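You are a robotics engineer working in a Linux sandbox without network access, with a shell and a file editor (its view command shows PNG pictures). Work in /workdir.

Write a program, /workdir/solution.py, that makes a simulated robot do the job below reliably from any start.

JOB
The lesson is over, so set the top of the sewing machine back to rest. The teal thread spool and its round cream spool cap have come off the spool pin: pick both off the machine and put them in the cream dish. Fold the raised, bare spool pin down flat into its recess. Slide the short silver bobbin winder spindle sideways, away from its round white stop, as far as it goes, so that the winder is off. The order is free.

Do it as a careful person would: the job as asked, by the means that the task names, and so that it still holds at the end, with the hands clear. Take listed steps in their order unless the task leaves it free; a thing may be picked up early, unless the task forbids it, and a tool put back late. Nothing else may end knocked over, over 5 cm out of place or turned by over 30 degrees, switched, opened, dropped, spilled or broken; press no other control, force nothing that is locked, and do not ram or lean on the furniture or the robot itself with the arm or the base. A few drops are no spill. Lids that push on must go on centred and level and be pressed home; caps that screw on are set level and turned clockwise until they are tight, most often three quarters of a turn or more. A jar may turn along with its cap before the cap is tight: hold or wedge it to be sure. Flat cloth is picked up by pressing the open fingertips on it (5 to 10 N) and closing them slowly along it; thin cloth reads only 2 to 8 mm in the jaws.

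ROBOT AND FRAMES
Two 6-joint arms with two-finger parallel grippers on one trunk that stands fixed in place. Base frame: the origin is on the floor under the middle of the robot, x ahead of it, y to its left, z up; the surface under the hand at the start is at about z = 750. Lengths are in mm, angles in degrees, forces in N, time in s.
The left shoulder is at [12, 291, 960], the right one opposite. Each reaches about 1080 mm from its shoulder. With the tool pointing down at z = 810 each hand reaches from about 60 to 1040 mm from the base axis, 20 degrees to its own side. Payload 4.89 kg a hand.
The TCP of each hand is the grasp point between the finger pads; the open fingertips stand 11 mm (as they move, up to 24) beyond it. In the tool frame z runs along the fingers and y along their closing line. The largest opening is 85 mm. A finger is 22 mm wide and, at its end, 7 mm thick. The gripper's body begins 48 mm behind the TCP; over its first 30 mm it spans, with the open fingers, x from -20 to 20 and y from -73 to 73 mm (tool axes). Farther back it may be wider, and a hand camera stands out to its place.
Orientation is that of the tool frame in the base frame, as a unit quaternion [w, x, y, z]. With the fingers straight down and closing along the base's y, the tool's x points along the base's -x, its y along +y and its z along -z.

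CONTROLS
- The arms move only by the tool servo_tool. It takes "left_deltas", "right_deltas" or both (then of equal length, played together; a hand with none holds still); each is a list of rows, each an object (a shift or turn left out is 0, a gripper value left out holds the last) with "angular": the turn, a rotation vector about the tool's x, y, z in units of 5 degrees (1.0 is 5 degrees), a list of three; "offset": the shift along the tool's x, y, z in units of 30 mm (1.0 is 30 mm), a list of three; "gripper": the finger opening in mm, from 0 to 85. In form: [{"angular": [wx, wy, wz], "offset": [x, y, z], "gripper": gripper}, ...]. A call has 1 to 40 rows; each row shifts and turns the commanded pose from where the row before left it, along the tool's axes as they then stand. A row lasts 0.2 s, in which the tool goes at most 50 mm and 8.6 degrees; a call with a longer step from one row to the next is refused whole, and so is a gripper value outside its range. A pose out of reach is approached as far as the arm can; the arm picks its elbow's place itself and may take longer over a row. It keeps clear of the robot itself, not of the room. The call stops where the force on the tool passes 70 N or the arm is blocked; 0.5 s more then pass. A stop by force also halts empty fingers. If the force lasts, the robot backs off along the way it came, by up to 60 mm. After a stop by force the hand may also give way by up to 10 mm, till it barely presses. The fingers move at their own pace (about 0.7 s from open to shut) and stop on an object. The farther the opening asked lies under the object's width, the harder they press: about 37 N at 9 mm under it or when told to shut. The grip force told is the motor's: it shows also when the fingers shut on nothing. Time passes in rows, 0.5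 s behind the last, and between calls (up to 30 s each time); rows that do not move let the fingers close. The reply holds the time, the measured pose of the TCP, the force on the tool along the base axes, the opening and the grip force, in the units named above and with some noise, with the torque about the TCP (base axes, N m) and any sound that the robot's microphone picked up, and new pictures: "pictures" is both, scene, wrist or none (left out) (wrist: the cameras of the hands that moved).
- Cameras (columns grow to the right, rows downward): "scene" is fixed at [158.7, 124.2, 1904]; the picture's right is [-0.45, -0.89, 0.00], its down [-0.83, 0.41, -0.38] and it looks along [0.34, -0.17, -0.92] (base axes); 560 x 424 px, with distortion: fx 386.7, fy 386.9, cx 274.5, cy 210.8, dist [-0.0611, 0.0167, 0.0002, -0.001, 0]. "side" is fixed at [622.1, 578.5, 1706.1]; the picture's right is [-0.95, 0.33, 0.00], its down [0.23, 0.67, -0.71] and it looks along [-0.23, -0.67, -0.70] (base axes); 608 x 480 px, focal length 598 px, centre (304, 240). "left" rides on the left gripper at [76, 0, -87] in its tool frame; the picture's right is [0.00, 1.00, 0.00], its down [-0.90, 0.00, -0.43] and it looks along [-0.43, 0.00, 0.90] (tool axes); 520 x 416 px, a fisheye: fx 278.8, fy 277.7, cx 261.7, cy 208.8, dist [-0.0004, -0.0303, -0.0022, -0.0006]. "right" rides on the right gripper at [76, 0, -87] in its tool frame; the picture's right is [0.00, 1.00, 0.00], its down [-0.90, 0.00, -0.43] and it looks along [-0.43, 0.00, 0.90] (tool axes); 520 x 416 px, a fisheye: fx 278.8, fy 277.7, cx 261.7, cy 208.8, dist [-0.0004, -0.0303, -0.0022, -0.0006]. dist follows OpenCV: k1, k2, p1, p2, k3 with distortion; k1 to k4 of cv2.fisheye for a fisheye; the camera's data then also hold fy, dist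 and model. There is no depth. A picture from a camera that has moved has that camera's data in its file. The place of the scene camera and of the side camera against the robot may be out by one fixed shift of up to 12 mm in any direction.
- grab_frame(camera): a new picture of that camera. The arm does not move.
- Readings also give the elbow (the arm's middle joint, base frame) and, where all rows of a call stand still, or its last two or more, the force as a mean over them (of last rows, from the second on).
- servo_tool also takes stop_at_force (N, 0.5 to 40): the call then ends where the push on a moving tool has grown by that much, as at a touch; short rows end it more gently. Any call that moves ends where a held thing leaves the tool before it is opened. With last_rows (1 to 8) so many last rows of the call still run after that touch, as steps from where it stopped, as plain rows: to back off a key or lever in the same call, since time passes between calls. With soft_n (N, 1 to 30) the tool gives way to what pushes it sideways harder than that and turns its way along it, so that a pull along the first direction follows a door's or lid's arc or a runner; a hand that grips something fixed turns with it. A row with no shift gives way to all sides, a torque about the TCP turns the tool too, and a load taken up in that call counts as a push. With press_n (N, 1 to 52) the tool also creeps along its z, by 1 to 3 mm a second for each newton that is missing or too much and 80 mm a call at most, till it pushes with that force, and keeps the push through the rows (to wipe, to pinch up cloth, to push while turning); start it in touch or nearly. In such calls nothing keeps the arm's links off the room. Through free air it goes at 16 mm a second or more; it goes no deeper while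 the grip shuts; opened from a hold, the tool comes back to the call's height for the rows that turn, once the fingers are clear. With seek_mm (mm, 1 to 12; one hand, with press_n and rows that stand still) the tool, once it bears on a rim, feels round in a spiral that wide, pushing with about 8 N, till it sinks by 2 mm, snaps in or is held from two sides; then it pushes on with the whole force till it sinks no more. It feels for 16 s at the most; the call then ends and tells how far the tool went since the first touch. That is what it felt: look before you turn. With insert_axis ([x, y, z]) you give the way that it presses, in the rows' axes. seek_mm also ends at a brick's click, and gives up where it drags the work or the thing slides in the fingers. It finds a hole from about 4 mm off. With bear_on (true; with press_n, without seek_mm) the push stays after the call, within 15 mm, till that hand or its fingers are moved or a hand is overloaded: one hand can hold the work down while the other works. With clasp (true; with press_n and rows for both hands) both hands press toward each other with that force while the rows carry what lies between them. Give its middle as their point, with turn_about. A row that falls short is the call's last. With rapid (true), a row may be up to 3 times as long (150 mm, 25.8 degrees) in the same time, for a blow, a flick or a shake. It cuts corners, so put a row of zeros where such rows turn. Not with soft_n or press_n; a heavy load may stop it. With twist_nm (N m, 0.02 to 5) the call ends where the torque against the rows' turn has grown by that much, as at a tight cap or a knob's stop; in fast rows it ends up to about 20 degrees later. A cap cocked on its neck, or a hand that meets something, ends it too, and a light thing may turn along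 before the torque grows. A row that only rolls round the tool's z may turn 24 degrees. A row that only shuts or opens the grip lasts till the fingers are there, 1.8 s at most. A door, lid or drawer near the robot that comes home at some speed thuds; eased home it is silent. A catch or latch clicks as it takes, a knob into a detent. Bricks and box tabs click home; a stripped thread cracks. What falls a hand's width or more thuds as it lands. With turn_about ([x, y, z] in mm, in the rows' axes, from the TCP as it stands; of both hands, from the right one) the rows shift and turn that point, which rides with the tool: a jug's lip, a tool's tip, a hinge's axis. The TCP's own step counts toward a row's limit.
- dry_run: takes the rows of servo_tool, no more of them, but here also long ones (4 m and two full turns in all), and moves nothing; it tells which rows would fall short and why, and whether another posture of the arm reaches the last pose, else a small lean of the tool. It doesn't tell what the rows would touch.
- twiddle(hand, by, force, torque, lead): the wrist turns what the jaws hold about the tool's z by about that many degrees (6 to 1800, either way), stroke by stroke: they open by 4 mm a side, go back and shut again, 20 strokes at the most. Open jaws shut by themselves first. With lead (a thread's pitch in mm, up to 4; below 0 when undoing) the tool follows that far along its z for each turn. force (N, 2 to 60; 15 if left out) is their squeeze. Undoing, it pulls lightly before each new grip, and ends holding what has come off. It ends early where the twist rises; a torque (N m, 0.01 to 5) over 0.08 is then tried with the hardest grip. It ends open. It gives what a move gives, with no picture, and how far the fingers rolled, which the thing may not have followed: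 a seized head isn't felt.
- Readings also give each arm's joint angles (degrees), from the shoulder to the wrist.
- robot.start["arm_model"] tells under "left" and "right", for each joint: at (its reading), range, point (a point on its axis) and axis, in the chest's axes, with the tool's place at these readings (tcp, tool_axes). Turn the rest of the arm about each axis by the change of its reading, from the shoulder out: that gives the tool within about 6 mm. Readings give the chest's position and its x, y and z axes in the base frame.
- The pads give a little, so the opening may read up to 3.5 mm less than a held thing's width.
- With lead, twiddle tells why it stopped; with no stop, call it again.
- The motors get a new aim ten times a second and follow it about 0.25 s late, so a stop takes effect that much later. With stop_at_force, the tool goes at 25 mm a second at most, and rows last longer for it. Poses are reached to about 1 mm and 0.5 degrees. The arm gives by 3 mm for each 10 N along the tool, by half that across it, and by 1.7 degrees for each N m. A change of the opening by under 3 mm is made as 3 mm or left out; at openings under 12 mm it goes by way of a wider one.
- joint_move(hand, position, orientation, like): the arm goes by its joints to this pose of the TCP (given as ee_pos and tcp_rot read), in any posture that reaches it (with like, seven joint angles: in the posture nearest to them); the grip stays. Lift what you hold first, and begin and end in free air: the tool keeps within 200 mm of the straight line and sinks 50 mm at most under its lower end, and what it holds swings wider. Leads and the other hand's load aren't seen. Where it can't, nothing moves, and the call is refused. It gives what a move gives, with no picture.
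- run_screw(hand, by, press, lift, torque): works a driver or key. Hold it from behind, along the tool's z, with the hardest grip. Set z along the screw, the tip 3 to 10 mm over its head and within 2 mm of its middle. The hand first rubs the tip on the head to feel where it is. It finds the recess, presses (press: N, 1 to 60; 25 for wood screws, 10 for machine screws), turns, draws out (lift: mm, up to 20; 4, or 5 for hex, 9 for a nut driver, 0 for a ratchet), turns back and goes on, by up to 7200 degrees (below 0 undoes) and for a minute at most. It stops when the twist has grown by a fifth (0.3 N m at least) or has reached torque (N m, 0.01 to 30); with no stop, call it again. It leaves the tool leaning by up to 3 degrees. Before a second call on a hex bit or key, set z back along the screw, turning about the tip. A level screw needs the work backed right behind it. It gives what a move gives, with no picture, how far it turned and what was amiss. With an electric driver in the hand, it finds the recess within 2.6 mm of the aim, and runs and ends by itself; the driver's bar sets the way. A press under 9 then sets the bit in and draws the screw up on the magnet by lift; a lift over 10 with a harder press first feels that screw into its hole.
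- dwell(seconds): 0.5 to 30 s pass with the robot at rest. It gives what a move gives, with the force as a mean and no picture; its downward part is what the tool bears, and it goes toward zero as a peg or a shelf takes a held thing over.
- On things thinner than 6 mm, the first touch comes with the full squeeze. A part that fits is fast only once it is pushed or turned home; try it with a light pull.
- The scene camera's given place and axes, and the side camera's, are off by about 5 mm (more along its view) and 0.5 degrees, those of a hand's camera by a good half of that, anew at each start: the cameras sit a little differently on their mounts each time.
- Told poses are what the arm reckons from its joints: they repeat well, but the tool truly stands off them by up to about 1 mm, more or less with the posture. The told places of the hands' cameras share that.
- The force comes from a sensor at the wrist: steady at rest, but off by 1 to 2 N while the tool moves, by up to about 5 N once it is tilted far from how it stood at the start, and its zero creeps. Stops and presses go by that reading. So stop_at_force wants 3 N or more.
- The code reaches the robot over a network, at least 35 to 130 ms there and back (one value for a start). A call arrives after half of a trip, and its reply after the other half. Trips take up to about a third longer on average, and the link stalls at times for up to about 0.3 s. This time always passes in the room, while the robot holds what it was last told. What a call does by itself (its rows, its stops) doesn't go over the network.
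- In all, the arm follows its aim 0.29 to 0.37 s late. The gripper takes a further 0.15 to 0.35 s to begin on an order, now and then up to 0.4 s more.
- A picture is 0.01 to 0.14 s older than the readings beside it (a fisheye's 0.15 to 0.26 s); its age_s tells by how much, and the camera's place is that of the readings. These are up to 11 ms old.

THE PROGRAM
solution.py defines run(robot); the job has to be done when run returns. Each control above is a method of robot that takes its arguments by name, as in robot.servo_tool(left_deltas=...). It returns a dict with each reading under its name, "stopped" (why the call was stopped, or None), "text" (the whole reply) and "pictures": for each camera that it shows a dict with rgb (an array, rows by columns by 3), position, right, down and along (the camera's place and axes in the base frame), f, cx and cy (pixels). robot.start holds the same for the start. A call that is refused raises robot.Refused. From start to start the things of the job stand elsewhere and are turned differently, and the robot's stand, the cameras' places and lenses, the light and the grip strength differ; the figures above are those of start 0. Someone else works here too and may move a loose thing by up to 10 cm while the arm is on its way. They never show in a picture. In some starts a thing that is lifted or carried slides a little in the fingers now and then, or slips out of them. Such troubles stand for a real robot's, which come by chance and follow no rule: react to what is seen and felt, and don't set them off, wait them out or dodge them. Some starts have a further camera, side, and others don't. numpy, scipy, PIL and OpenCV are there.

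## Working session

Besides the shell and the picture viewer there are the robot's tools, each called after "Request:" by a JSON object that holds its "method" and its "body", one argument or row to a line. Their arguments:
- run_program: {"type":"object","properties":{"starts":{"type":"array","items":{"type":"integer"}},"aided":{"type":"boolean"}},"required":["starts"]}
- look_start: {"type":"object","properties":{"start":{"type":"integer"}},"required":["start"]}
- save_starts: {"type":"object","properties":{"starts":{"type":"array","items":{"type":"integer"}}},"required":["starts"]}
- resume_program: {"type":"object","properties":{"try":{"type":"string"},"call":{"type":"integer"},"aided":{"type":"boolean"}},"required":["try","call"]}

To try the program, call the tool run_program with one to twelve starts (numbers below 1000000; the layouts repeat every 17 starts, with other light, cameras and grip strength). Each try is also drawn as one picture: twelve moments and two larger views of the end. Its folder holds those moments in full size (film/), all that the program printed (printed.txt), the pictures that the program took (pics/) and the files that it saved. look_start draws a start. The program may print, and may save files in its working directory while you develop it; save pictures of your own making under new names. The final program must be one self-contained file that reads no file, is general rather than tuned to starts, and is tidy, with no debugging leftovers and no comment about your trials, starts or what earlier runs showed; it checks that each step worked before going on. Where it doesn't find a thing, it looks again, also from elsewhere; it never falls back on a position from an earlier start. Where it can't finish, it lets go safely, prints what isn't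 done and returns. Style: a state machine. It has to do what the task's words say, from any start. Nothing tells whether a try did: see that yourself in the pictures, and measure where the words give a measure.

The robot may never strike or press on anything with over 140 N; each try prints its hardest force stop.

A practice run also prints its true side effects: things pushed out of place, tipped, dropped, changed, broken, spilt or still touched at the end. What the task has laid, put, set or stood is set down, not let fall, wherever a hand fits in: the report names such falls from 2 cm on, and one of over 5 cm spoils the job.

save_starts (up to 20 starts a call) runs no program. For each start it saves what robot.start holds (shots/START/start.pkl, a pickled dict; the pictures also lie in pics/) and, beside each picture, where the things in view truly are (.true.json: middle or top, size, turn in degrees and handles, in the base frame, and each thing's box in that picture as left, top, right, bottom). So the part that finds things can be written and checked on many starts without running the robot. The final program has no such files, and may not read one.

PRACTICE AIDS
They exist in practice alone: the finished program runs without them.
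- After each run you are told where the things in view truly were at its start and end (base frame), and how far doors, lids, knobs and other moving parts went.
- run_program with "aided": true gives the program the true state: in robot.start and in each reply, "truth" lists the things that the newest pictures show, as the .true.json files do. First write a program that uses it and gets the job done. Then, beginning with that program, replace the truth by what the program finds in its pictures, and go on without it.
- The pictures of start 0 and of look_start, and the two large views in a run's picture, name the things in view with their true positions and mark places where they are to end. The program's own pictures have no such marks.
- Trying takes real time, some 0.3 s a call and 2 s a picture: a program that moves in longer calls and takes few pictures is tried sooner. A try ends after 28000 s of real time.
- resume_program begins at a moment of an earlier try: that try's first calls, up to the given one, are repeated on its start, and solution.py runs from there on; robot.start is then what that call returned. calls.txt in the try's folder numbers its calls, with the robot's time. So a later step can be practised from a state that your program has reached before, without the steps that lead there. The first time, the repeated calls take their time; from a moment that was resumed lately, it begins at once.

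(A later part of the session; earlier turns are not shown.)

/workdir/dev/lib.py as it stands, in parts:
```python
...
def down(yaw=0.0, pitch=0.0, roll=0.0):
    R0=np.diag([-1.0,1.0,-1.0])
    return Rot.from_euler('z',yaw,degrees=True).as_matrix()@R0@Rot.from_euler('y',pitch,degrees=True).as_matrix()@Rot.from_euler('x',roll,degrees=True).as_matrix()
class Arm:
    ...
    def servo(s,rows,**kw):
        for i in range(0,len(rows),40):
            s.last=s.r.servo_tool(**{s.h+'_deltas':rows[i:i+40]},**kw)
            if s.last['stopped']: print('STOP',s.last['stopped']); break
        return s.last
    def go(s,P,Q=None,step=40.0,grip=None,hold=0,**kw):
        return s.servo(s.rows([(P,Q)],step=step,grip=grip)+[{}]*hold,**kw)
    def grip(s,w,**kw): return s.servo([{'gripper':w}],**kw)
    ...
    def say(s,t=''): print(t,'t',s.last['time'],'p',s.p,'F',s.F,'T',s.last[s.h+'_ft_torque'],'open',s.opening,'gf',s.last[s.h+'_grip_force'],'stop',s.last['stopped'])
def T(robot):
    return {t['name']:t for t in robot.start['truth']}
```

Request:
{"method": "run_program", "body": {
  "starts": [0],
  "aided": true
}}

```text
start 0: the program ran to its end; ended at 40 s after 37 calls; force stops 0; side effects: none; picture: runs/002_start0/film.png
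truly, at the start (base frame, mm): spool cap middle [628.0, 79.0, 1025.0], turned 90.0 degrees; button dish middle [394.0, 108.0, 767.0], turned 24.0 degrees; thread spool middle [626.0, 21.0, 1030.0], turned 180.0 degrees; spool pin middle [628.0, -5.0, 1080.0], turned to 80.0 degrees (shut 0.0, open 80.0); bobbin winder middle [594.0, -69.0, 1045.0], slid to 7.0 (shut 0.0, open 7.0); thread tension dial middle [558.0, 155.0, 1020.0], turned to 41.1 degrees (shut 0.0, open 110.0); winder spindle middle [594.0, -69.0, 1054.0], turned to 0.0 degrees (shut 0.0, open 360.0); stitch width dial middle [559.0, -42.0, 1020.0], turned to -0.0 degrees (shut 0.0, open 88.0); needle position dial middle [558.0, 68.0, 1020.0], turned to 24.0 degrees (shut 0.0, open 48.0); stitch length dial middle [531.0, -40.0, 984.0], turned to 100.0 degrees (shut 0.0, open 200.0); carrying handle middle [641.0, 58.0, 1040.0], turned to -0.0 degrees (shut 0.0, open 90.0); handwheel middle [604.0, -153.0, 987.0], turned to -0.0 degrees (shut 0.0, open 360.0); stitch selector dial middle [531.0, -71.0, 904.0], turned to 60.0 degrees (shut 0.0, open 180.0); reverse lever middle [532.0, -23.0, 910.0], slid to -0.0 (shut 0.0, open 20.0)
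truly, at the end (base frame, mm): spool cap middle [628.0, 79.0, 1025.0], turned 90.0 degrees; button dish middle [394.0, 108.0, 767.0], turned 24.0 degrees; thread spool middle [626.0, 21.0, 1030.0], turned 180.0 degrees; spool pin middle [628.0, -5.0, 1080.0], turned to 80.0 degrees (shut 0.0, open 80.0); bobbin winder middle [594.0, -69.0, 1045.0], slid to 7.0 (shut 0.0, open 7.0); carrying handle middle [641.0, 58.0, 1040.0], turned to -0.0 degrees (shut 0.0, open 90.0); winder spindle middle [594.0, -69.0, 1054.0], turned to 0.0 degrees (shut 0.0, open 360.0); needle position dial middle [558.0, 68.0, 1020.0], turned to 24.0 degrees (shut 0.0, open 48.0); stitch width dial middle [559.0, -42.0, 1020.0], turned to -0.0 degrees (shut 0.0, open 88.0); thread tension dial middle [558.0, 155.0, 1020.0], turned to 41.1 degrees (shut 0.0, open 110.0); stitch length dial middle [531.0, -40.0, 984.0], turned to 100.0 degrees (shut 0.0, open 200.0); handwheel middle [604.0, -153.0, 987.0], turned to -0.0 degrees (shut 0.0, open 360.0); sewing machine middle [600.0, 50.0, 902.0], turned -90.0 degrees; reverse lever middle [532.0, -23.0, 910.0], slid to -0.0 (shut 0.0, open 20.0); stitch selector dial middle [531.0, -71.0, 904.0], turned to 60.0 degrees (shut 0.0, open 180.0); presser foot middle [600.0, 191.0, 855.0], slid to 8.0 (shut 0.0, open 9.0)
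truly, parts that move: spool pin turns from 0 (shut) to 80 (open) degrees: 80 at the start, 80 to 80 on the way, 80 at the end; bobbin winder slides from 0 (shut) to 7 (open) mm: 7 at the start, 7 to 7 on the way, 7 at the end; thread tension dial turns from 0 (shut) to 110 (open) degrees: 41.1 at the start, 41.1 to 41.1 on the way, 41.1 at the end; winder spindle turns from 0 (shut) to 360 (open) degrees: 0 at the start, 0 to 0 on the way, 0 at the end; stitch width dial turns from 0 (shut) to 88 (open) degrees: -0 at the start, -0 to -0 on the way, -0 at the end; needle position dial turns from 0 (shut) to 48 (open) degrees: 24 at the start, 24 to 24 on the way, 24 at the end; stitch length dial turns from 0 (shut) to 200 (open) degrees: 100 at the start, 100 to 100 on the way, 100 at the end; carrying handle turns from 0 (shut) to 90 (open) degrees: -0 at the start, -0 to -0 on the way, -0 at the end
29 ] t 6.5 p [ 593.9   48.7 1242. ] F [-0.4 -0.1  0.1] T [0.0, -0.06, 0.05] open 85.0 gf 0.1 stop None
[20.4, 47.9, 0.0, 1.1, 30.5, 83.3, 19.1]
[ 658.05330221   18.         1150.46086403] t 9.4 p [ 610.3   41.6 1216.1] F [ 0.2 -0.4 -0.2] T [0.03, 0.03, 0.04] open 85.0 gf 0.1 stop None
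[20.1, 49.4, 0.0, 2.9, 32.7, 82.4, 19.1]
[ 658.52109786   68.         1090.59072099] t 13.3 p [ 658.6   68.2 1090.7] F [-0.1 -0.5 -0.1] T [0.04, -0.01, 0.03] open 85.0 gf 0.0 stop None
[16.9, 44.9, 0.0, 31.8, 52.7, 83.1, 15.2]
[ 624.52109786  -69.         1100.59072099] t 17.0 p [ 633.4  -24.  1117.4] F [ 0.1 -0.5 -0.1] T [0.03, 0.02, 0.04] open 85.0 gf 0.2 stop None
[23.8, 58.3, 0.0, 2.3, 38.0, 80.4, 21.7]
[ 568.00264195  -69.         1131.85063925] t 21.3 p [ 567.4  -68.7 1132.4] F [-0.2  0.5  0.6] T [-0.05, -0.03, -0.03] open 85.0 gf 0.0 stop None
[35.0, 23.7, 0.0, 65.3, 97.2, 95.9, 34.3]
[ 578.8126142    48.         1154.31696971] t 25.4 p [ 579.3   46.9 1154.4] F [-0.3  0.3  0.2] T [-0.03, -0.04, -0.02] open 85.0 gf 0.1 stop None
[25.1, 13.5, 0.0, 75.9, 98.6, 94.0, 25.1]
[ 628.    75.2 1161. ] t 31.1 p [ 627.7   75.3 1160.9] F [ 0.2 -0.1 -0.2] T [0.01, 0.01, 0.0] open 85.0 gf 0.1 stop None
[19.7, 22.2, 0.0, 60.6, 83.0, 90.3, -70.4]
[ 628.    20.8 1161. ] t 36.8 p [ 626.4   39.6 1200.6] F [ 0.   0.2 -0.3] T [-0.02, -0.01, -0.01] open 85.0 gf 0.0 stop None
[22.7, 26.5, 0.0, 48.5, 75.2, 90.4, -175.3]
[ 699.98347032   48.         1142.45007922] t 39.6 p [ 626.3   37.7 1199.9] F [ 0.2  0.4 -0.1] T [-0.06, 0.04, 0.0] open 85.0 gf 0.0 stop None
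[22.9, 26.6, 0.0, 48.4, 75.3, 90.4, -175.1]
time: 39.6
left_ee_pos: [626.3, 37.7, 1199.9]
left_tcp_rot: [-0.003, 0.988, -0.156, 0.003]
left_contact_force: [0.2, 0.4, -0.1]
left_ft_torque: [-0.06, 0.04, 0.0]
left_opening: 85.0
left_grip_force: 0.0
left_joint angles: [22.9, 26.6, 0.0, 48.4, 75.3, 90.4, -175.1]
left_elbow: [232.9, 339.9, 1340.1]
left hand out of reach, approached as far as the arm can: row 1 (row 1: joint 6 at its end (1 is at the shoulder); short by 5.0 mm and 8.0 degrees)
right_ee_pos: [349.7, -350.1, 1320.0]
right_tcp_rot: [0.0, -0.001, 1.0, 0.0]
right_contact_force: [0.0, 0.4, -0.3]
right_ft_torque: [-0.06, -0.02, 0.01]
right_opening: 85.0
right_grip_force: 0.1
right_joint angles: [-13.2, -22.8, 0.0, 80.3, 57.6, 90.0, -13.3]
right_elbow: [-98.9, -376.0, 1351.8]
left joints allow a turn about the tool's z of: [0.0, -350.0]
chest position: [-0.0, 0.1, 960.0]
chest axes: [[1.0, 0.0, 0.0], [0.0, 1.0, 0.0], [0.0, 0.0, 1.0]]
```

```bash
cd /workdir; ls -R runs/002_start0 | head -80; cat runs/002_start0/printed.txt | head -20; cat > dev/mont.py <<'E'
import sys,cv2,numpy as np
def mont(files,out,cols=3,scale=1.0):
    ims=[cv2.imread(f) if isinstance(f,str) else f for f in files]
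    ims=[cv2.resize(i,None,fx=scale,fy=scale,interpolation=cv2.INTER_CUBIC) for i in ims]
    h=max(i.shape[0] for i in ims); w=max(i.shape[1] for i in ims)
    rows=(len(ims)+cols-1)//cols
    M=np.zeros((rows*h,cols*w,3),np.uint8)
    for k,i in enumerate(ims):
        if i.ndim==2: i=cv2.cvtColor(i,cv2.COLOR_GRAY2BGR)
        M[(k//cols)*h:(k//cols)*h+i.shape[0],(k%cols)*w:(k%cols)*w+i.shape[1]]=i
    cv2.imwrite(out,M)
if __name__=='__main__':
    mont(sys.argv[4:],sys.argv[1],int(sys.argv[2]),float(sys.argv[3]))
E
python3 dev/mont.py dev/v.png 3 1 $(ls runs/002_start0/pics/*left.png | tail -9)
```

```text
runs/002_start0:
calls.txt
film
film.png
pics
pics.pkl
printed.txt
solution.py

runs/002_start0/film:
00_0s.png
01_6s.png
02_6s.png
03_11s.png
04_17s.png
05_17s.png
06_23s.png
07_23s.png
08_30s.png
09_36s.png
10_36s.png
11_40s.png

runs/002_start0/pics:
000_left.json
000_left.png
000_right.json
000_right.png
000_scene.json
000_scene.png
000_side.json
000_side.png
006_left.json
006_left.png
010_left.json
010_left.png
015_left.json
015_left.png
020_left.json
020_left.png
024_left.json
024_left.png
029_left.json
029_left.png
034_left.json
034_left.png
039_left.json
039_left.png
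043_left.json
043_left.png
['spool cap', 'button dish', 'thread spool', 'spool pin', 'bobbin winder', 'thread tension dial', 'winder spindle', 'stitch width dial', 'needle position dial', 'stitch length dial', 'carrying handle', 'handwheel', 'stitch selector dial', 'reverse lever']
right t 2.1 p [ 349.4 -350.1 1319.9] F [-0.2 -0.1 -0.7] T [0.0, -0.02, 0.01] open 85.0 gf 0.0 stop None
[ 657.30482919   18.         1230.2530929 ] t 6.5 p [ 593.9   48.7 1242. ] F [-0.4 -0.1  0.1] T [0.0, -0.06, 0.05] open 85.0 gf 0.1 stop None
[20.4, 47.9, 0.0, 1.1, 30.5, 83.3, 19.1]
[ 658.05330221   18.         1150.46086403] t 9.4 p [ 610.3   41.6 1216.1] F [ 0.2 -0.4 -0.2] T [0.03, 0.03, 0.04] open 85.0 gf 0.1 stop None
[20.1, 49.4, 0.0, 2.9, 32.7, 82.4, 19.1]
[ 658.52109786   68.         1090.59072099] t 13.3 p [ 658.6   68.2 1090.7] F [-0.1 -0.5 -0.1] T [0.04, -0.01, 0.03] open 85.0 gf 0.0 stop None
[16.9, 44.9, 0.0, 31.8, 52.7, 83.1, 15.2]
[ 624.52109786  -69.         1100.59072099] t 17.0 p [ 633.4  -24.  1117.4] F [ 0.1 -0.5 -0.1] T [0.03, 0.02, 0.04] open 85.0 gf 0.2 stop None
[23.8, 58.3, 0.0, 2.3, 38.0, 80.4, 21.7]
[ 568.00264195  -69.         1131.85063925] t 21.3 p [ 567.4  -68.7 1132.4] F [-0.2  0.5  0.6] T [-0.05, -0.03, -0.03] open 85.0 gf 0.0 stop None
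[35.0, 23.7, 0.0, 65.3, 97.2, 95.9, 34.3]
[ 578.8126142    48.         1154.31696971] t 25.4 p [ 579.3   46.9 1154.4] F [-0.3  0.3  0.2] T [-0.03, -0.04, -0.02] open 85.0 gf 0.1 stop None
[25.1, 13.5, 0.0, 75.9, 98.6, 94.0, 25.1]
[ 628.    75.2 1161. ] t 31.1 p [ 627.7   75.3 1160.9] F [ 0.2 -0.1 -0.2] T [0.01, 0.01, 0.0] open 85.0 gf 0.1 stop None
[19.7, 22.2, 0.0, 60.6, 83.0, 90.3, -70.4]
[ 628.    20.8 1161. ] t 36.8 p [ 626.4   39.6 1200.6] F [ 0.   0.2 -0.3] T [-0.02, -0.01, -0.01] open 85.0 gf 0.0 stop None
[22.7, 26.5, 0.0, 48.5, 75.2, 90.4, -175.3]
[ 699.98347032   48.         1142.45007922] t 39.6 p [ 626.3   37.7 1199.9] F [ 0.2  0.4 -0.1] T [-0.06, 0.04, 0.0] open 85.0 gf 0.0 stop None
[22.9, 26.6, 0.0, 48.4, 75.3, 90.4, -175.1]
```

View /workdir/dev/v.png

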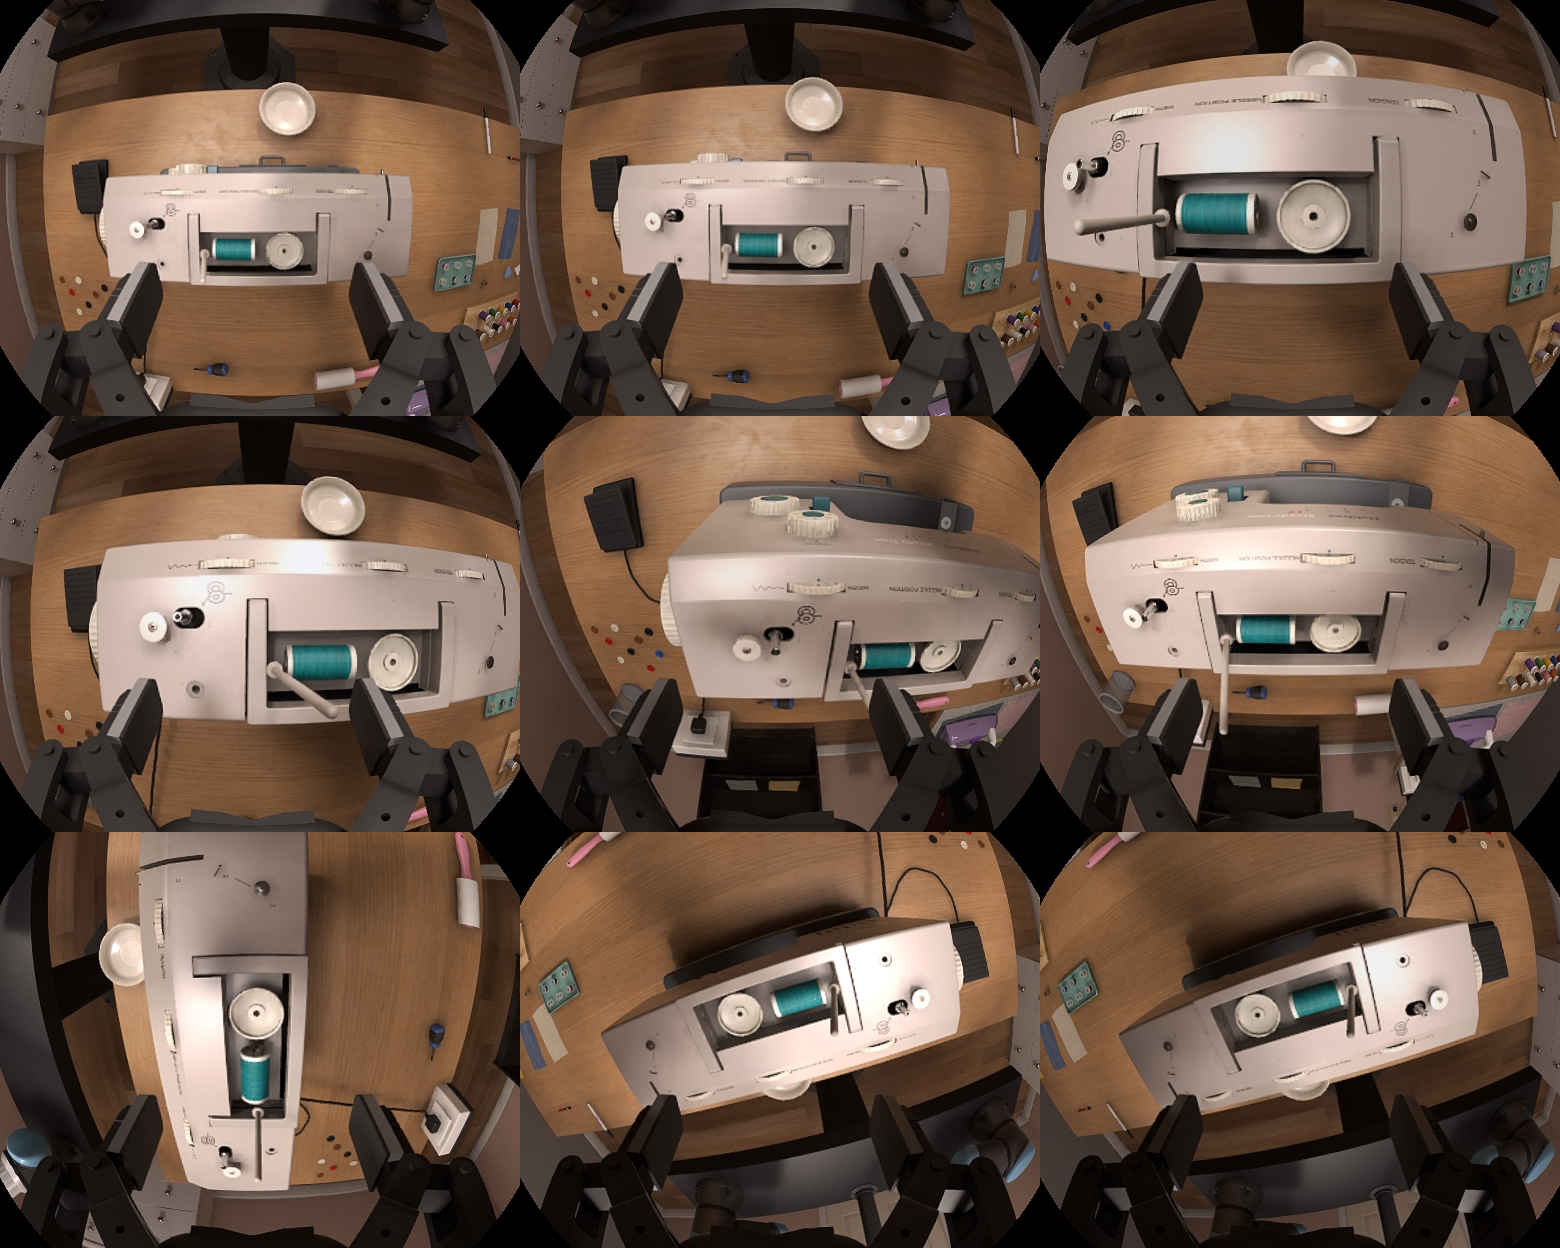

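```bash
cd /workdir; cat > dev/geo.py <<'E'
import numpy as np, cv2, pickle, json
def project(c,P):
    P=np.asarray(P,float); d=P-np.asarray(c['position'])
    x=d@np.asarray(c['right']); y=d@np.asarray(c['down']); z=d@np.asarray(c['along'])
    m=c.get('model'); fy=c.get('fy',c['f'])
    if m=='fisheye':
        r=np.hypot(x,y)+1e-9; th=np.arctan2(r,z); k=c['dist']; t2=th*th
        td=th*(1+t2*(k[0]+t2*(k[1]+t2*(k[2]+t2*k[3]))))
        u=x/r*td; v=y/r*td
    else:
        u=x/z; v=y/z
        if m=='radial':
            k1,k2,p1,p2,k3=c['dist']; r2=u*u+v*v; g=1+r2*(k1+r2*(k2+r2*k3))
            u,v=u*g+2*p1*u*v+p2*(r2+2*u*u), v*g+p1*(r2+2*v*v)+2*p2*u*v
    return np.stack([c['cx']+c['f']*u,c['cy']+fy*v],-1)
def ray(c,uv):
    uv=np.asarray(uv,float); u=(uv[...,0]-c['cx'])/c['f']; v=(uv[...,1]-c['cy'])/c.get('fy',c['f'])
    td=np.hypot(u,v)+1e-12; th=td.copy(); k=c['dist']
    for _ in range(12):
        t2=th*th; th=td/(1+t2*(k[0]+t2*(k[1]+t2*(k[2]+t2*k[3]))))
    s=np.sin(th)/td
    return (u*s)[...,None]*np.asarray(c['right'])+(v*s)[...,None]*np.asarray(c['down'])+np.cos(th)[...,None]*np.asarray(c['along'])
def tri(cs,uvs):
    A=np.zeros((3,3));b=np.zeros(3);Ms=[]
    for c,uv in zip(cs,uvs):
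        d=ray(c,uv); d/=np.linalg.norm(d); M=np.eye(3)-np.outer(d,d); A+=M;b+=M@c['position'];Ms.append(M)
    P=np.linalg.solve(A,b)
    return P,[np.linalg.norm(M@(P-c['position'])) for M,c in zip(Ms,cs)]
def ortho(c,x0,x1,y0,y1,z,res=4,grid=True):
    xs=np.arange(x0,x1,1/res); ys=np.arange(y0,y1,1/res)
    X,Y=np.meshgrid(xs,ys,indexing='ij')
    uv=project(c,np.stack([X,Y,np.full_like(X,z)],-1)).astype(np.float32)
    im=cv2.remap(np.ascontiguousarray(c['rgb'][...,::-1]),uv[...,0],uv[...,1],cv2.INTER_CUBIC)
    if grid:
        for x in range(int(np.ceil(x0/10))*10,int(x1),10):
            for y in range(int(np.ceil(y0/10))*10,int(y1),10):
                cv2.circle(im,(int((y-y0)*res),int((x-x0)*res)),1,(0,0,255),-1)
            cv2.putText(im,str(x),(0,int((x-x0)*res)+4),0,0.35,(0,255,255),1)
        for y in range(int(np.ceil(y0/20))*20,int(y1),20):
            cv2.putText(im,str(y),(int((y-y0)*res)-8,10),0,0.35,(0,255,255),1)
    return im
def load(png):
    c=json.load(open(png[:-4]+'.json')); c={k:(np.array(v) if isinstance(v,list) else v) for k,v in c.items()}
    c['rgb']=cv2.imread(png)[...,::-1].copy(); return c
E
cd dev; python3 - <<'E'
from geo import *; from mont import mont
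P=pickle.load(open('../runs/002_start0/pics.pkl','rb'))
for p in P: print(p['position'])
mont([ortho(P[i],570,680,-110,150,1045,res=5) for i in (2,3,6)],'v.png',1)
E
```

```text
[ 551.2   48.8 1349. ]
[ 570.3   42.3 1323.8]
[ 625.7   67.9 1201.1]
[ 599.3  -23.9 1227.4]
[ 476.6  -69.  1204. ]
[ 488.6   46.8 1226. ]
[ 627.2  151.4 1247.6]
[ 698.1   15.6 1287.4]
[ 697.9   13.8 1286.8]
```

View /workdir/dev/v.png

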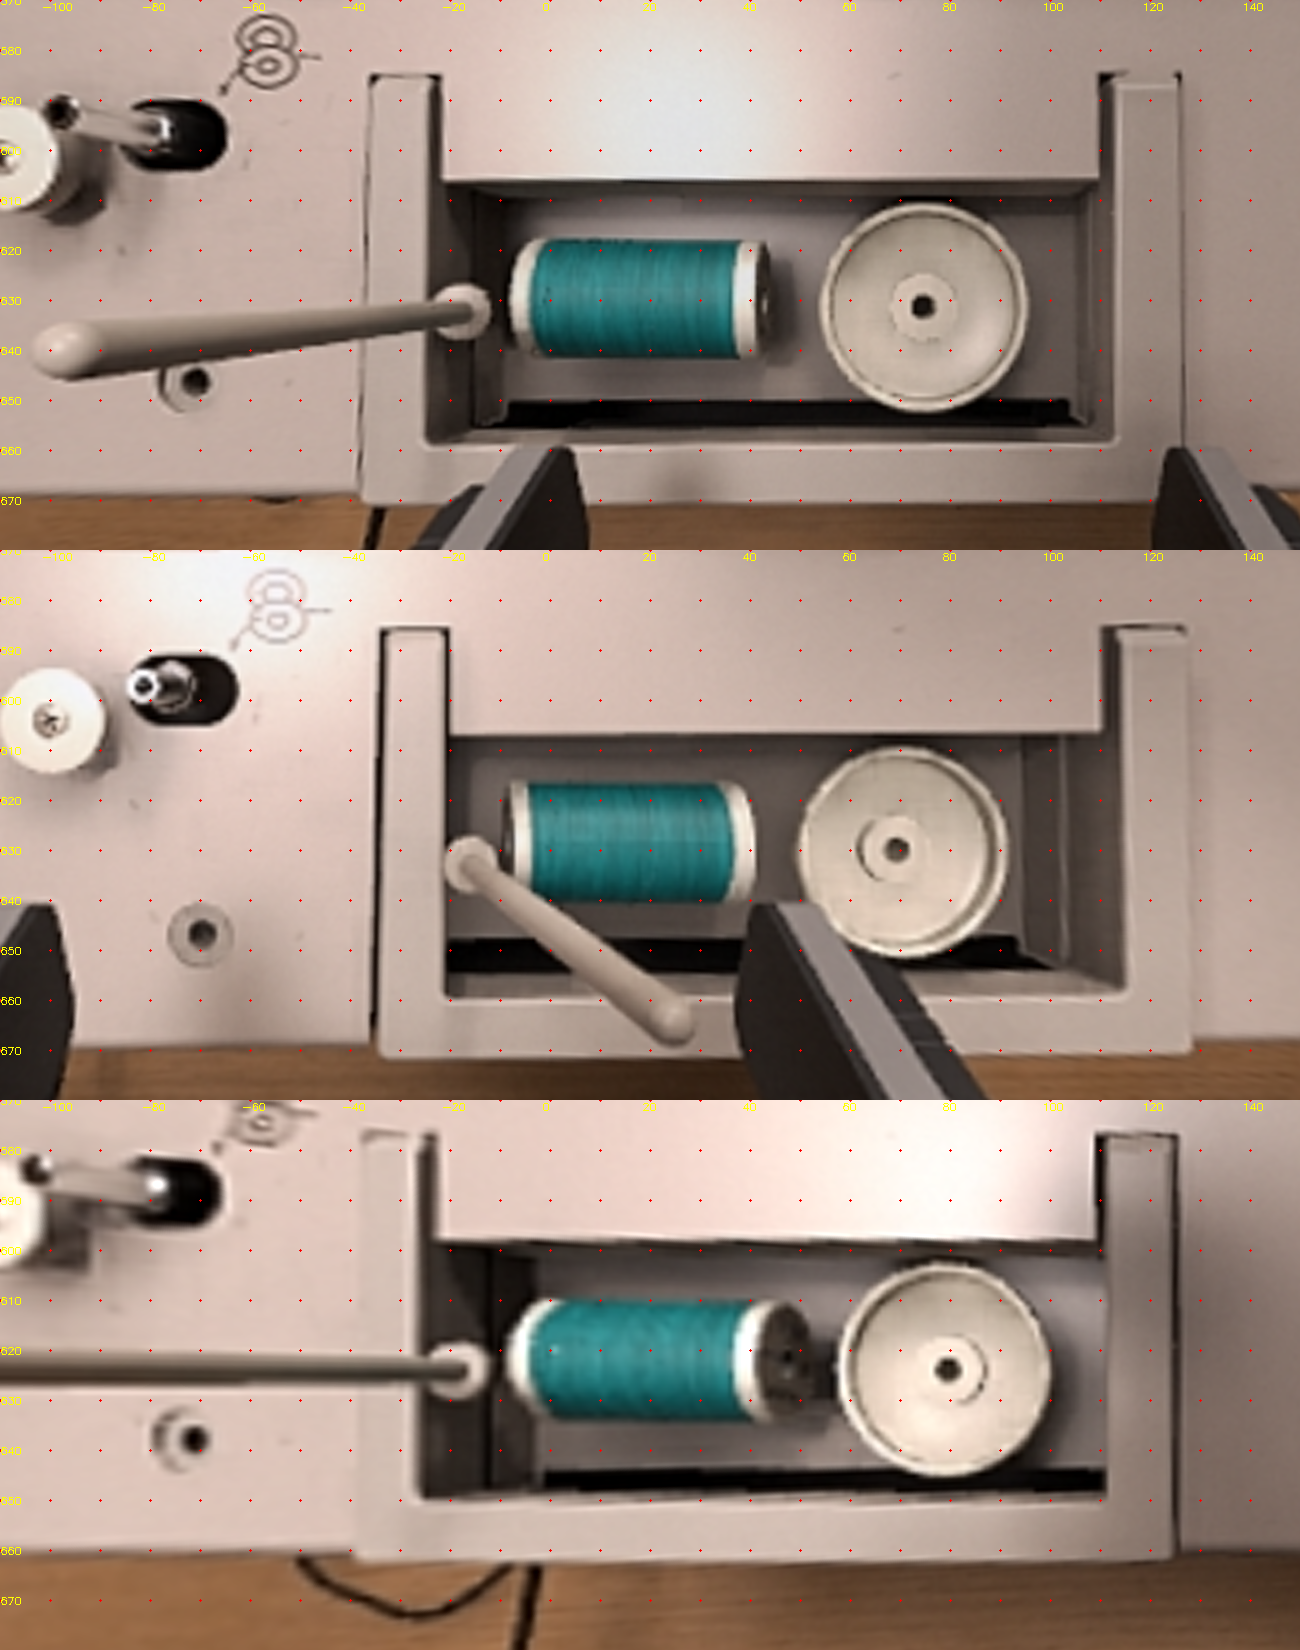

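```bash
cd /workdir; cat > dev/e2.py <<'E'
def tip(w): return 11+np.sqrt(57.15**2-(w/2-4.9)**2)-43.04
def run(robot):
    t=T(robot)
    piv=np.array(t['spool pin']['pivot']); sp=np.array(t['thread spool']['centre']); cap=np.array(t['spool cap']['centre']); dish=np.array(t['button dish']['centre'])
    A=Arm(robot,'left'); B=Arm(robot,'right')
    B.go([300,-420,1320]); A.last=B.last
    def at(P,R,w): return np.array(P,float)-R[:,2]*tip(w)
    def pic(): A.servo([{}]); A.pic()
    # spool
    R=down(-90,-20); G=at([sp[0]+1,sp[1]+0,1024],R,33)
    A.go(G-R[:,2]*130,R,grip=33); A.say('above'); pic()
    A.go(G-R[:,2]*40,R); A.say('near'); pic()
    A.go(G+R[:,2]*8,R,step=3,stop_at_force=5); A.say('down'); print('tip',A.p+R[:,2]*tip(33))
    A.go(A.p-R[:,2]*2.5,R); pic()
    A.grip(18); A.say('grip'); pic()
    A.go(A.p-R[:,2]*130,R,step=20); A.say('lift'); pic()
    D=at([dish[0]+20,dish[1],760],R,26)
    A.go([D[0],D[1],A.p[2]],R); A.go(D+[0,0,60],R); pic()
    A.go(D+[0,0,-15],R,step=4,stop_at_force=4); A.say('set'); print('tip',A.p+R[:,2]*tip(26))
    A.grip(36); A.go(A.p+[0,0,100],R); pic()
    # cap
    R=down(0,0); G=at([cap[0],cap[1],1020],R,48)
    A.go([A.p[0],A.p[1],1170],R,grip=48); A.go([G[0],G[1],1170],R); pic(); A.go(G+[0,0,35],R); A.say('near'); pic()
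    A.go(G-[0,0,6],R,step=3,stop_at_force=5); A.say('down'); print('tip',A.p+R[:,2]*tip(48))
    A.go(A.p+[0,0,2.5],R); pic()
    A.grip(36); A.say('grip'); pic()
    A.go([A.p[0],A.p[1],1130],R,step=20); A.say('lift'); pic()
    D=at([dish[0]-17,dish[1],758],R,43)
    A.go([D[0],D[1],A.p[2]],R); A.go(D+[0,0,60],R); pic()
    A.go(D+[0,0,-15],R,step=4,stop_at_force=4); A.say('set'); print('tip',A.p+R[:,2]*tip(43))
    A.grip(52); A.go(A.p+[0,0,100],R); pic()
    A.go([A.p[0],A.p[1],1190],R); A.go([piv[0],piv[1]+60,1190],R); pic()
    print([ (x['name'],x['centre']) for x in A.pic.__self__.r.grab_frame(camera='scene')['truth']])
E
cat dev/lib.py dev/e2.py > solution.py
```

```text
(no output)
```

Request:
{"method": "run_program", "body": {
  "starts": [0],
  "aided": true
}}

```text
start 0: the program ran to its end; ended at 68 s after 57 calls; force stops 0; side effects: none; picture: runs/003_start0/film.png
truly, at the start (base frame, mm): spool cap middle [628.0, 79.0, 1025.0], turned 90.0 degrees; button dish middle [394.0, 108.0, 767.0], turned 24.0 degrees; thread spool middle [626.0, 21.0, 1030.0], turned 180.0 degrees; spool pin middle [628.0, -5.0, 1080.0], turned to 80.0 degrees (shut 0.0, open 80.0); bobbin winder middle [594.0, -69.0, 1045.0], slid to 7.0 (shut 0.0, open 7.0); thread tension dial middle [558.0, 155.0, 1020.0], turned to 41.1 degrees (shut 0.0, open 110.0); winder spindle middle [594.0, -69.0, 1054.0], turned to 0.0 degrees (shut 0.0, open 360.0); stitch width dial middle [559.0, -42.0, 1020.0], turned to -0.0 degrees (shut 0.0, open 88.0); needle position dial middle [558.0, 68.0, 1020.0], turned to 24.0 degrees (shut 0.0, open 48.0); stitch length dial middle [531.0, -40.0, 984.0], turned to 100.0 degrees (shut 0.0, open 200.0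); carrying handle middle [641.0, 58.0, 1040.0], turned to -0.0 degrees (shut 0.0, open 90.0); handwheel middle [604.0, -153.0, 987.0], turned to -0.0 degrees (shut 0.0, open 360.0); stitch selector dial middle [531.0, -71.0, 904.0], turned to 60.0 degrees (shut 0.0, open 180.0); reverse lever middle [532.0, -23.0, 910.0], slid to -0.0 (shut 0.0, open 20.0)
truly, at the end (base frame, mm): spool cap middle [628.0, 79.0, 1025.0], turned 90.0 degrees; button dish middle [398.0, 109.0, 767.0], turned 22.0 degrees; thread spool middle [626.0, 21.0, 1030.0], turned 180.0 degrees; spool pin middle [628.0, -5.0, 1080.0], turned to 80.0 degrees (shut 0.0, open 80.0); bobbin winder middle [594.0, -69.0, 1045.0], slid to 7.0 (shut 0.0, open 7.0); carrying handle middle [641.0, 58.0, 1040.0], turned to -0.0 degrees (shut 0.0, open 90.0); winder spindle middle [594.0, -69.0, 1054.0], turned to 0.0 degrees (shut 0.0, open 360.0); needle position dial middle [558.0, 68.0, 1020.0], turned to 24.0 degrees (shut 0.0, open 48.0); stitch width dial middle [559.0, -42.0, 1020.0], turned to -0.0 degrees (shut 0.0, open 88.0); thread tension dial middle [558.0, 155.0, 1020.0], turned to 41.1 degrees (shut 0.0, open 110.0); thread take-up lever middle [541.0, 201.0, 1022.0], slid to 0.1 (shut 0.0, open 34.0); stitch length dial middle [531.0, -40.0, 984.0], turned to 100.0 degrees (shut 0.0, open 200.0); handwheel middle [604.0, -153.0, 987.0], turned to 0.0 degrees (shut 0.0, open 360.0); sewing machine middle [600.0, 50.0, 902.0], turned -90.0 degrees; reverse lever middle [532.0, -23.0, 910.0], slid to -0.0 (shut 0.0, open 20.0); stitch selector dial middle [531.0, -71.0, 904.0], turned to 60.0 degrees (shut 0.0, open 180.0)
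truly, parts that move: spool pin turns from 0 (shut) to 80 (open) degrees: 80 at the start, 80 to 80 on the way, 80 at the end; bobbin winder slides from 0 (shut) to 7 (open) mm: 7 at the start, 7 to 7 on the way, 7 at the end; thread tension dial turns from 0 (shut) to 110 (open) degrees: 41.1 at the start, 41.1 to 41.1 on the way, 41.1 at the end; winder spindle turns from 0 (shut) to 360 (open) degrees: 0 at the start, 0 to 0 on the way, 0 at the end; stitch width dial turns from 0 (shut) to 88 (open) degrees: -0 at the start, -0 to -0 on the way, -0 at the end; needle position dial turns from 0 (shut) to 48 (open) degrees: 24 at the start, 24 to 24 on the way, 24 at the end; stitch length dial turns from 0 (shut) to 200 (open) degrees: 100 at the start, 100 to 100 on the way, 100 at the end; carrying handle turns from 0 (shut) to 90 (open) degrees: -0 at the start, -0 to -0 on the way, -0 at the end
81.4 1190.9] F [ 0.2 -0.2  0.3] T [0.01, 0.03, 0.01] open 18.3 gf 0.0 stop None
STOP stopped in row 16 (left hand): the force on the tool changed by as much as was asked; the commanded pose now lies on the row's line, as far along as the tool got
set t 28.3 p [414.  116.9 787.4] F [-0.3 -0.2  1.9] T [0.02, 0.02, 0.01] open 17.9 gf 0.1 stop stopped in row 16 (left hand): the force on the tool changed by as much as was asked; the commanded pose now lies on the row's line, as far along as the tool got
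tip [414.         108.50919512 764.34645307]
near t 39.4 p [ 627.2   78.9 1077.2] F [0.2 0.  0.1] T [0.0, 0.03, 0.01] open 48.4 gf 0.1 stop None
STOP stopped in row 8 (left hand): the force on the tool changed by as much as was asked; the commanded pose now lies on the row's line, as far along as the tool got
down t 42.5 p [ 627.5   78.6 1063.4] F [0.  0.4 1. ] T [0.01, 0.0, 0.01] open 48.4 gf 0.8 stop stopped in row 8 (left hand): the force on the tool changed by as much as was asked; the commanded pose now lies on the row's line, as far along as the tool got
tip [ 627.5          78.6        1041.57616705]
grip t 45.8 p [ 627.4   78.7 1065.4] F [ 0.1  0.2 -0.1] T [-0.03, 0.01, 0.01] open 36.3 gf 0.0 stop None
lift t 48.4 p [ 627.6   78.4 1130.7] F [-0.2  0.2  0. ] T [-0.03, -0.04, 0.0] open 36.3 gf 0.1 stop None
STOP stopped in row 17 (left hand): the force on the tool changed by as much as was asked; the commanded pose now lies on the row's line, as far along as the tool got
set t 58.8 p [376.6 108.3 786.2] F [0.8 0.3 1.3] T [-0.04, -0.04, 0.01] open 36.3 gf 0.1 stop stopped in row 17 (left hand): the force on the tool changed by as much as was asked; the commanded pose now lies on the row's line, as far along as the tool got
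tip [376.6        108.3        763.55396431]
[('spool cap', [628.0, 79.0, 1025.0]), ('button dish', [398.0, 109.0, 767.0]), ('thread spool', [626.0, 21.0, 1030.0]), ('spool pin', [628.0, -5.0, 1080.0]), ('bobbin winder', [594.0, -69.0, 1045.0]), ('carrying handle', [641.0, 58.0, 1040.0]), ('winder spindle', [594.0, -69.0, 1054.0]), ('needle position dial', [558.0, 68.0, 1020.0]), ('stitch width dial', [559.0, -42.0, 1020.0]), ('thread tension dial', [558.0, 155.0, 1020.0]), ('thread take-up lever', [541.0, 201.0, 1022.0]), ('stitch length dial', [531.0, -40.0, 984.0]), ('handwheel', [604.0, -153.0, 987.0]), ('sewing machine', [600.0, 50.0, 902.0]), ('reverse lever', [532.0, -23.0, 910.0]), ('stitch selector dial', [531.0, -71.0, 904.0])]
```

```bash
cd /workdir; cut -c1-170 runs/003_start0/printed.txt | head -14; python3 dev/mont.py dev/v.png 4 0.8 $(ls runs/003_start0/pics/*left.png | tail -n +2 | head -12)
```

```text
above t 5.7 p [ 626.8   73.5 1168.1] F [0.  0.2 0.5] T [-0.03, -0.01, 0.01] open 33.1 gf 0.0 stop None
near t 8.0 p [ 626.7   42.4 1084.7] F [0.4 0.1 0.6] T [-0.03, 0.06, 0.01] open 33.1 gf 0.1 stop None
STOP stopped in row 10 (left hand): the force on the tool changed by as much as was asked; the commanded pose now lies on the row's line, as far along as the tool got
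down t 11.5 p [ 627.2   35.9 1066.9] F [ 0.3 -0.6  1.3] T [-0.03, 0.01, -0.01] open 33.1 gf 0.3 stop stopped in row 10 (left hand): the force on the tool changed by as mu
tip [ 627.2          27.71875318 1044.42220911]
grip t 14.8 p [ 626.9   36.4 1068.9] F [ 0.3 -0.2  0.4] T [0.0, 0.04, 0.0] open 18.3 gf 0.0 stop None
lift t 18.0 p [ 626.2   81.4 1190.9] F [ 0.2 -0.2  0.3] T [0.01, 0.03, 0.01] open 18.3 gf 0.0 stop None
STOP stopped in row 16 (left hand): the force on the tool changed by as much as was asked; the commanded pose now lies on the row's line, as far along as the tool got
set t 28.3 p [414.  116.9 787.4] F [-0.3 -0.2  1.9] T [0.02, 0.02, 0.01] open 17.9 gf 0.1 stop stopped in row 16 (left hand): the force on the tool changed by as much as 
tip [414.         108.50919512 764.34645307]
near t 39.4 p [ 627.2   78.9 1077.2] F [0.2 0.  0.1] T [0.0, 0.03, 0.01] open 48.4 gf 0.1 stop None
STOP stopped in row 8 (left hand): the force on the tool changed by as much as was asked; the commanded pose now lies on the row's line, as far along as the tool got
down t 42.5 p [ 627.5   78.6 1063.4] F [0.  0.4 1. ] T [0.01, 0.0, 0.01] open 48.4 gf 0.8 stop stopped in row 8 (left hand): the force on the tool changed by as much as w
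tip [ 627.5          78.6        1041.57616705]
```

View /workdir/dev/v.png

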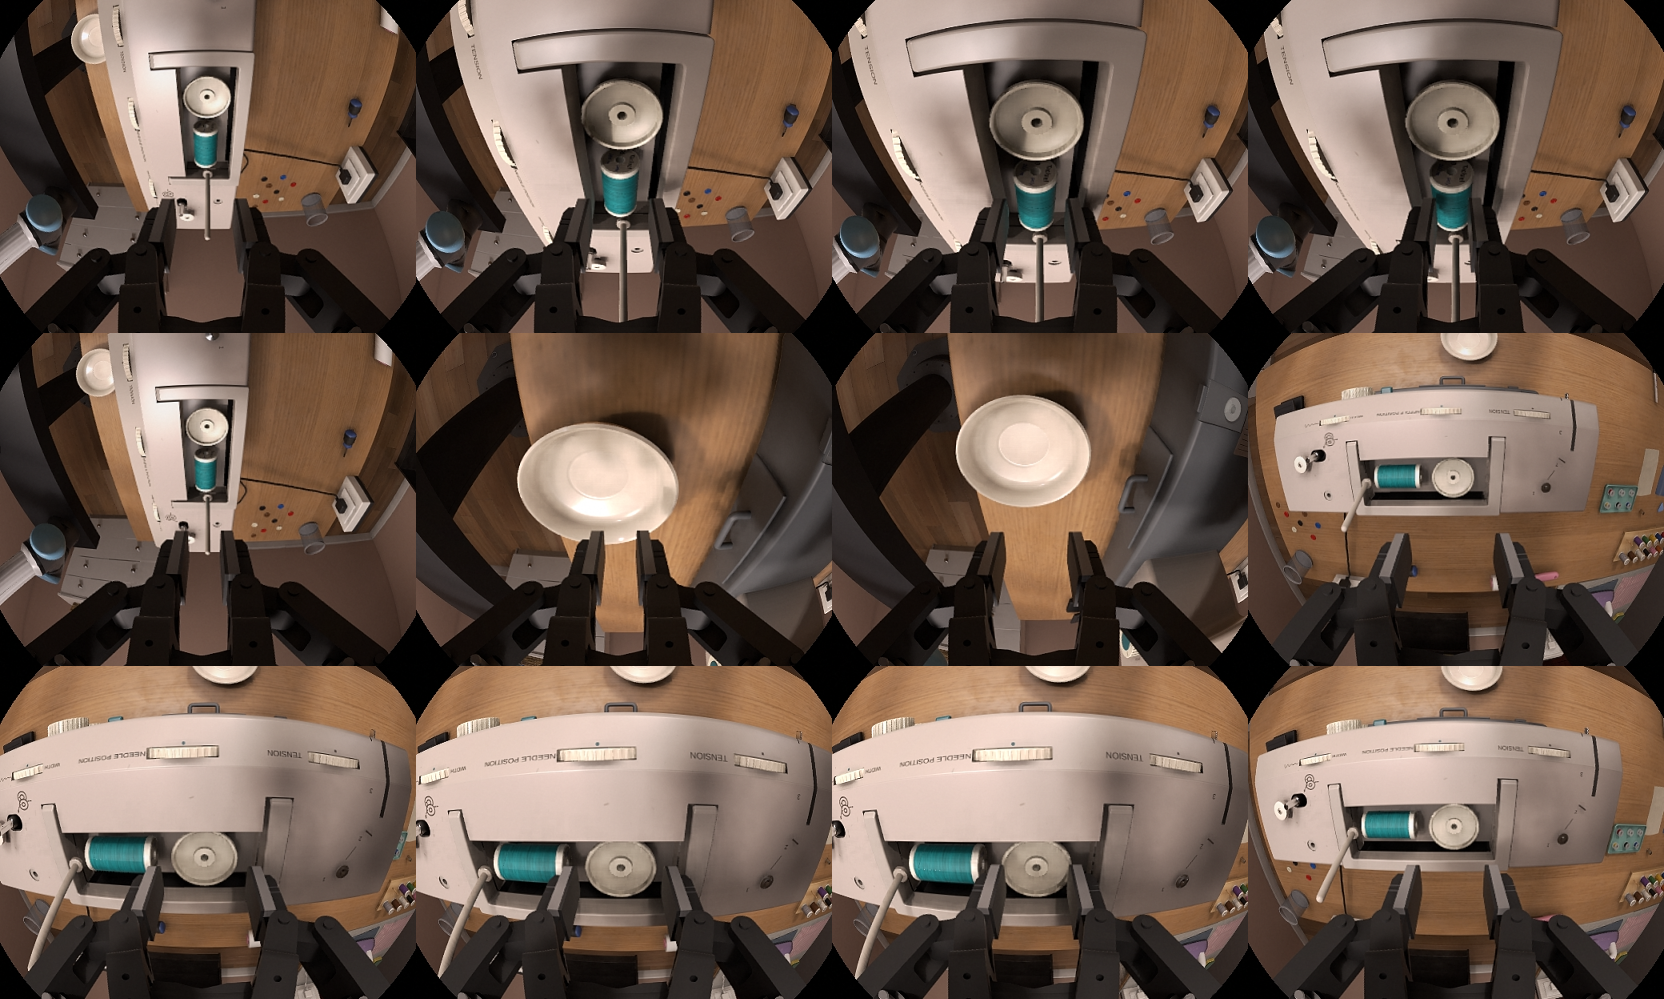

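```bash
cd /workdir; cat > dev/e3.py <<'E'
def tip(w): return 11+np.sqrt(57.15**2-(w/2-4.9)**2)-43.04
def run(robot):
    A=Arm(robot,'left'); B=Arm(robot,'right')
    B.go([300,-420,1320]); A.last=B.last
    def at(P,R,w=0): return np.array(P,float)-R[:,2]*tip(w)
    def probe(name,P,d,R,w=0):
        A.go(at(P,R,w),R,step=20,stop_at_force=10)
        A.go(at(np.array(P)+d,R,w),R,step=1.5,stop_at_force=4)
        print(name,'tip',np.round(A.p+R[:,2]*tip(w),1),'F',A.F,A.opening,bool(A.last['stopped']))
        A.go(at(P,R,w),R)
    R=down(0,0)
    A.go(at([590,60,1100],R),R,grip=0)
    probe('top',[590,60,1055],[0,0,-25],R)
    probe('handle back',[660,60,1055],[0,0,-25],R)
    probe('handle arm',[630,122,1055],[0,0,-25],R)
    probe('cap',[628,79,1055],[0,0,-40],R)
    probe('+y',[628,85,1036],[0,30,0],R)
    probe('+x',[628,85,1036],[30,0,0],R)
    probe('-x',[628,85,1036],[-30,0,0],R)
    A.go(at([628,85,1070],R),R)
    R=down(-90,0)
    A.go(at([628,85,1070],R),R)
    probe('r +y',[628,85,1036],[0,30,0],R)
    probe('r +x',[628,85,1036],[30,0,0],R)
    probe('r -x',[628,85,1036],[-30,0,0],R)
    A.go(at([628,85,1036],R,20),R,grip=20); A.say()
    probe('r20 +x',[628,85,1036],[30,0,0],R,20)
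    probe('r20 -x',[628,85,1036],[-30,0,0],R,20)
    A.go(at([628,85,1170],R),R)
E
cat dev/lib.py dev/e3.py | sed "s/print('STOP',s.last\['stopped'\]); //" > solution.py; sed -i "s/print('STOP',s.last\['stopped'\]); //" dev/lib.py
```

```text
(no output)
```

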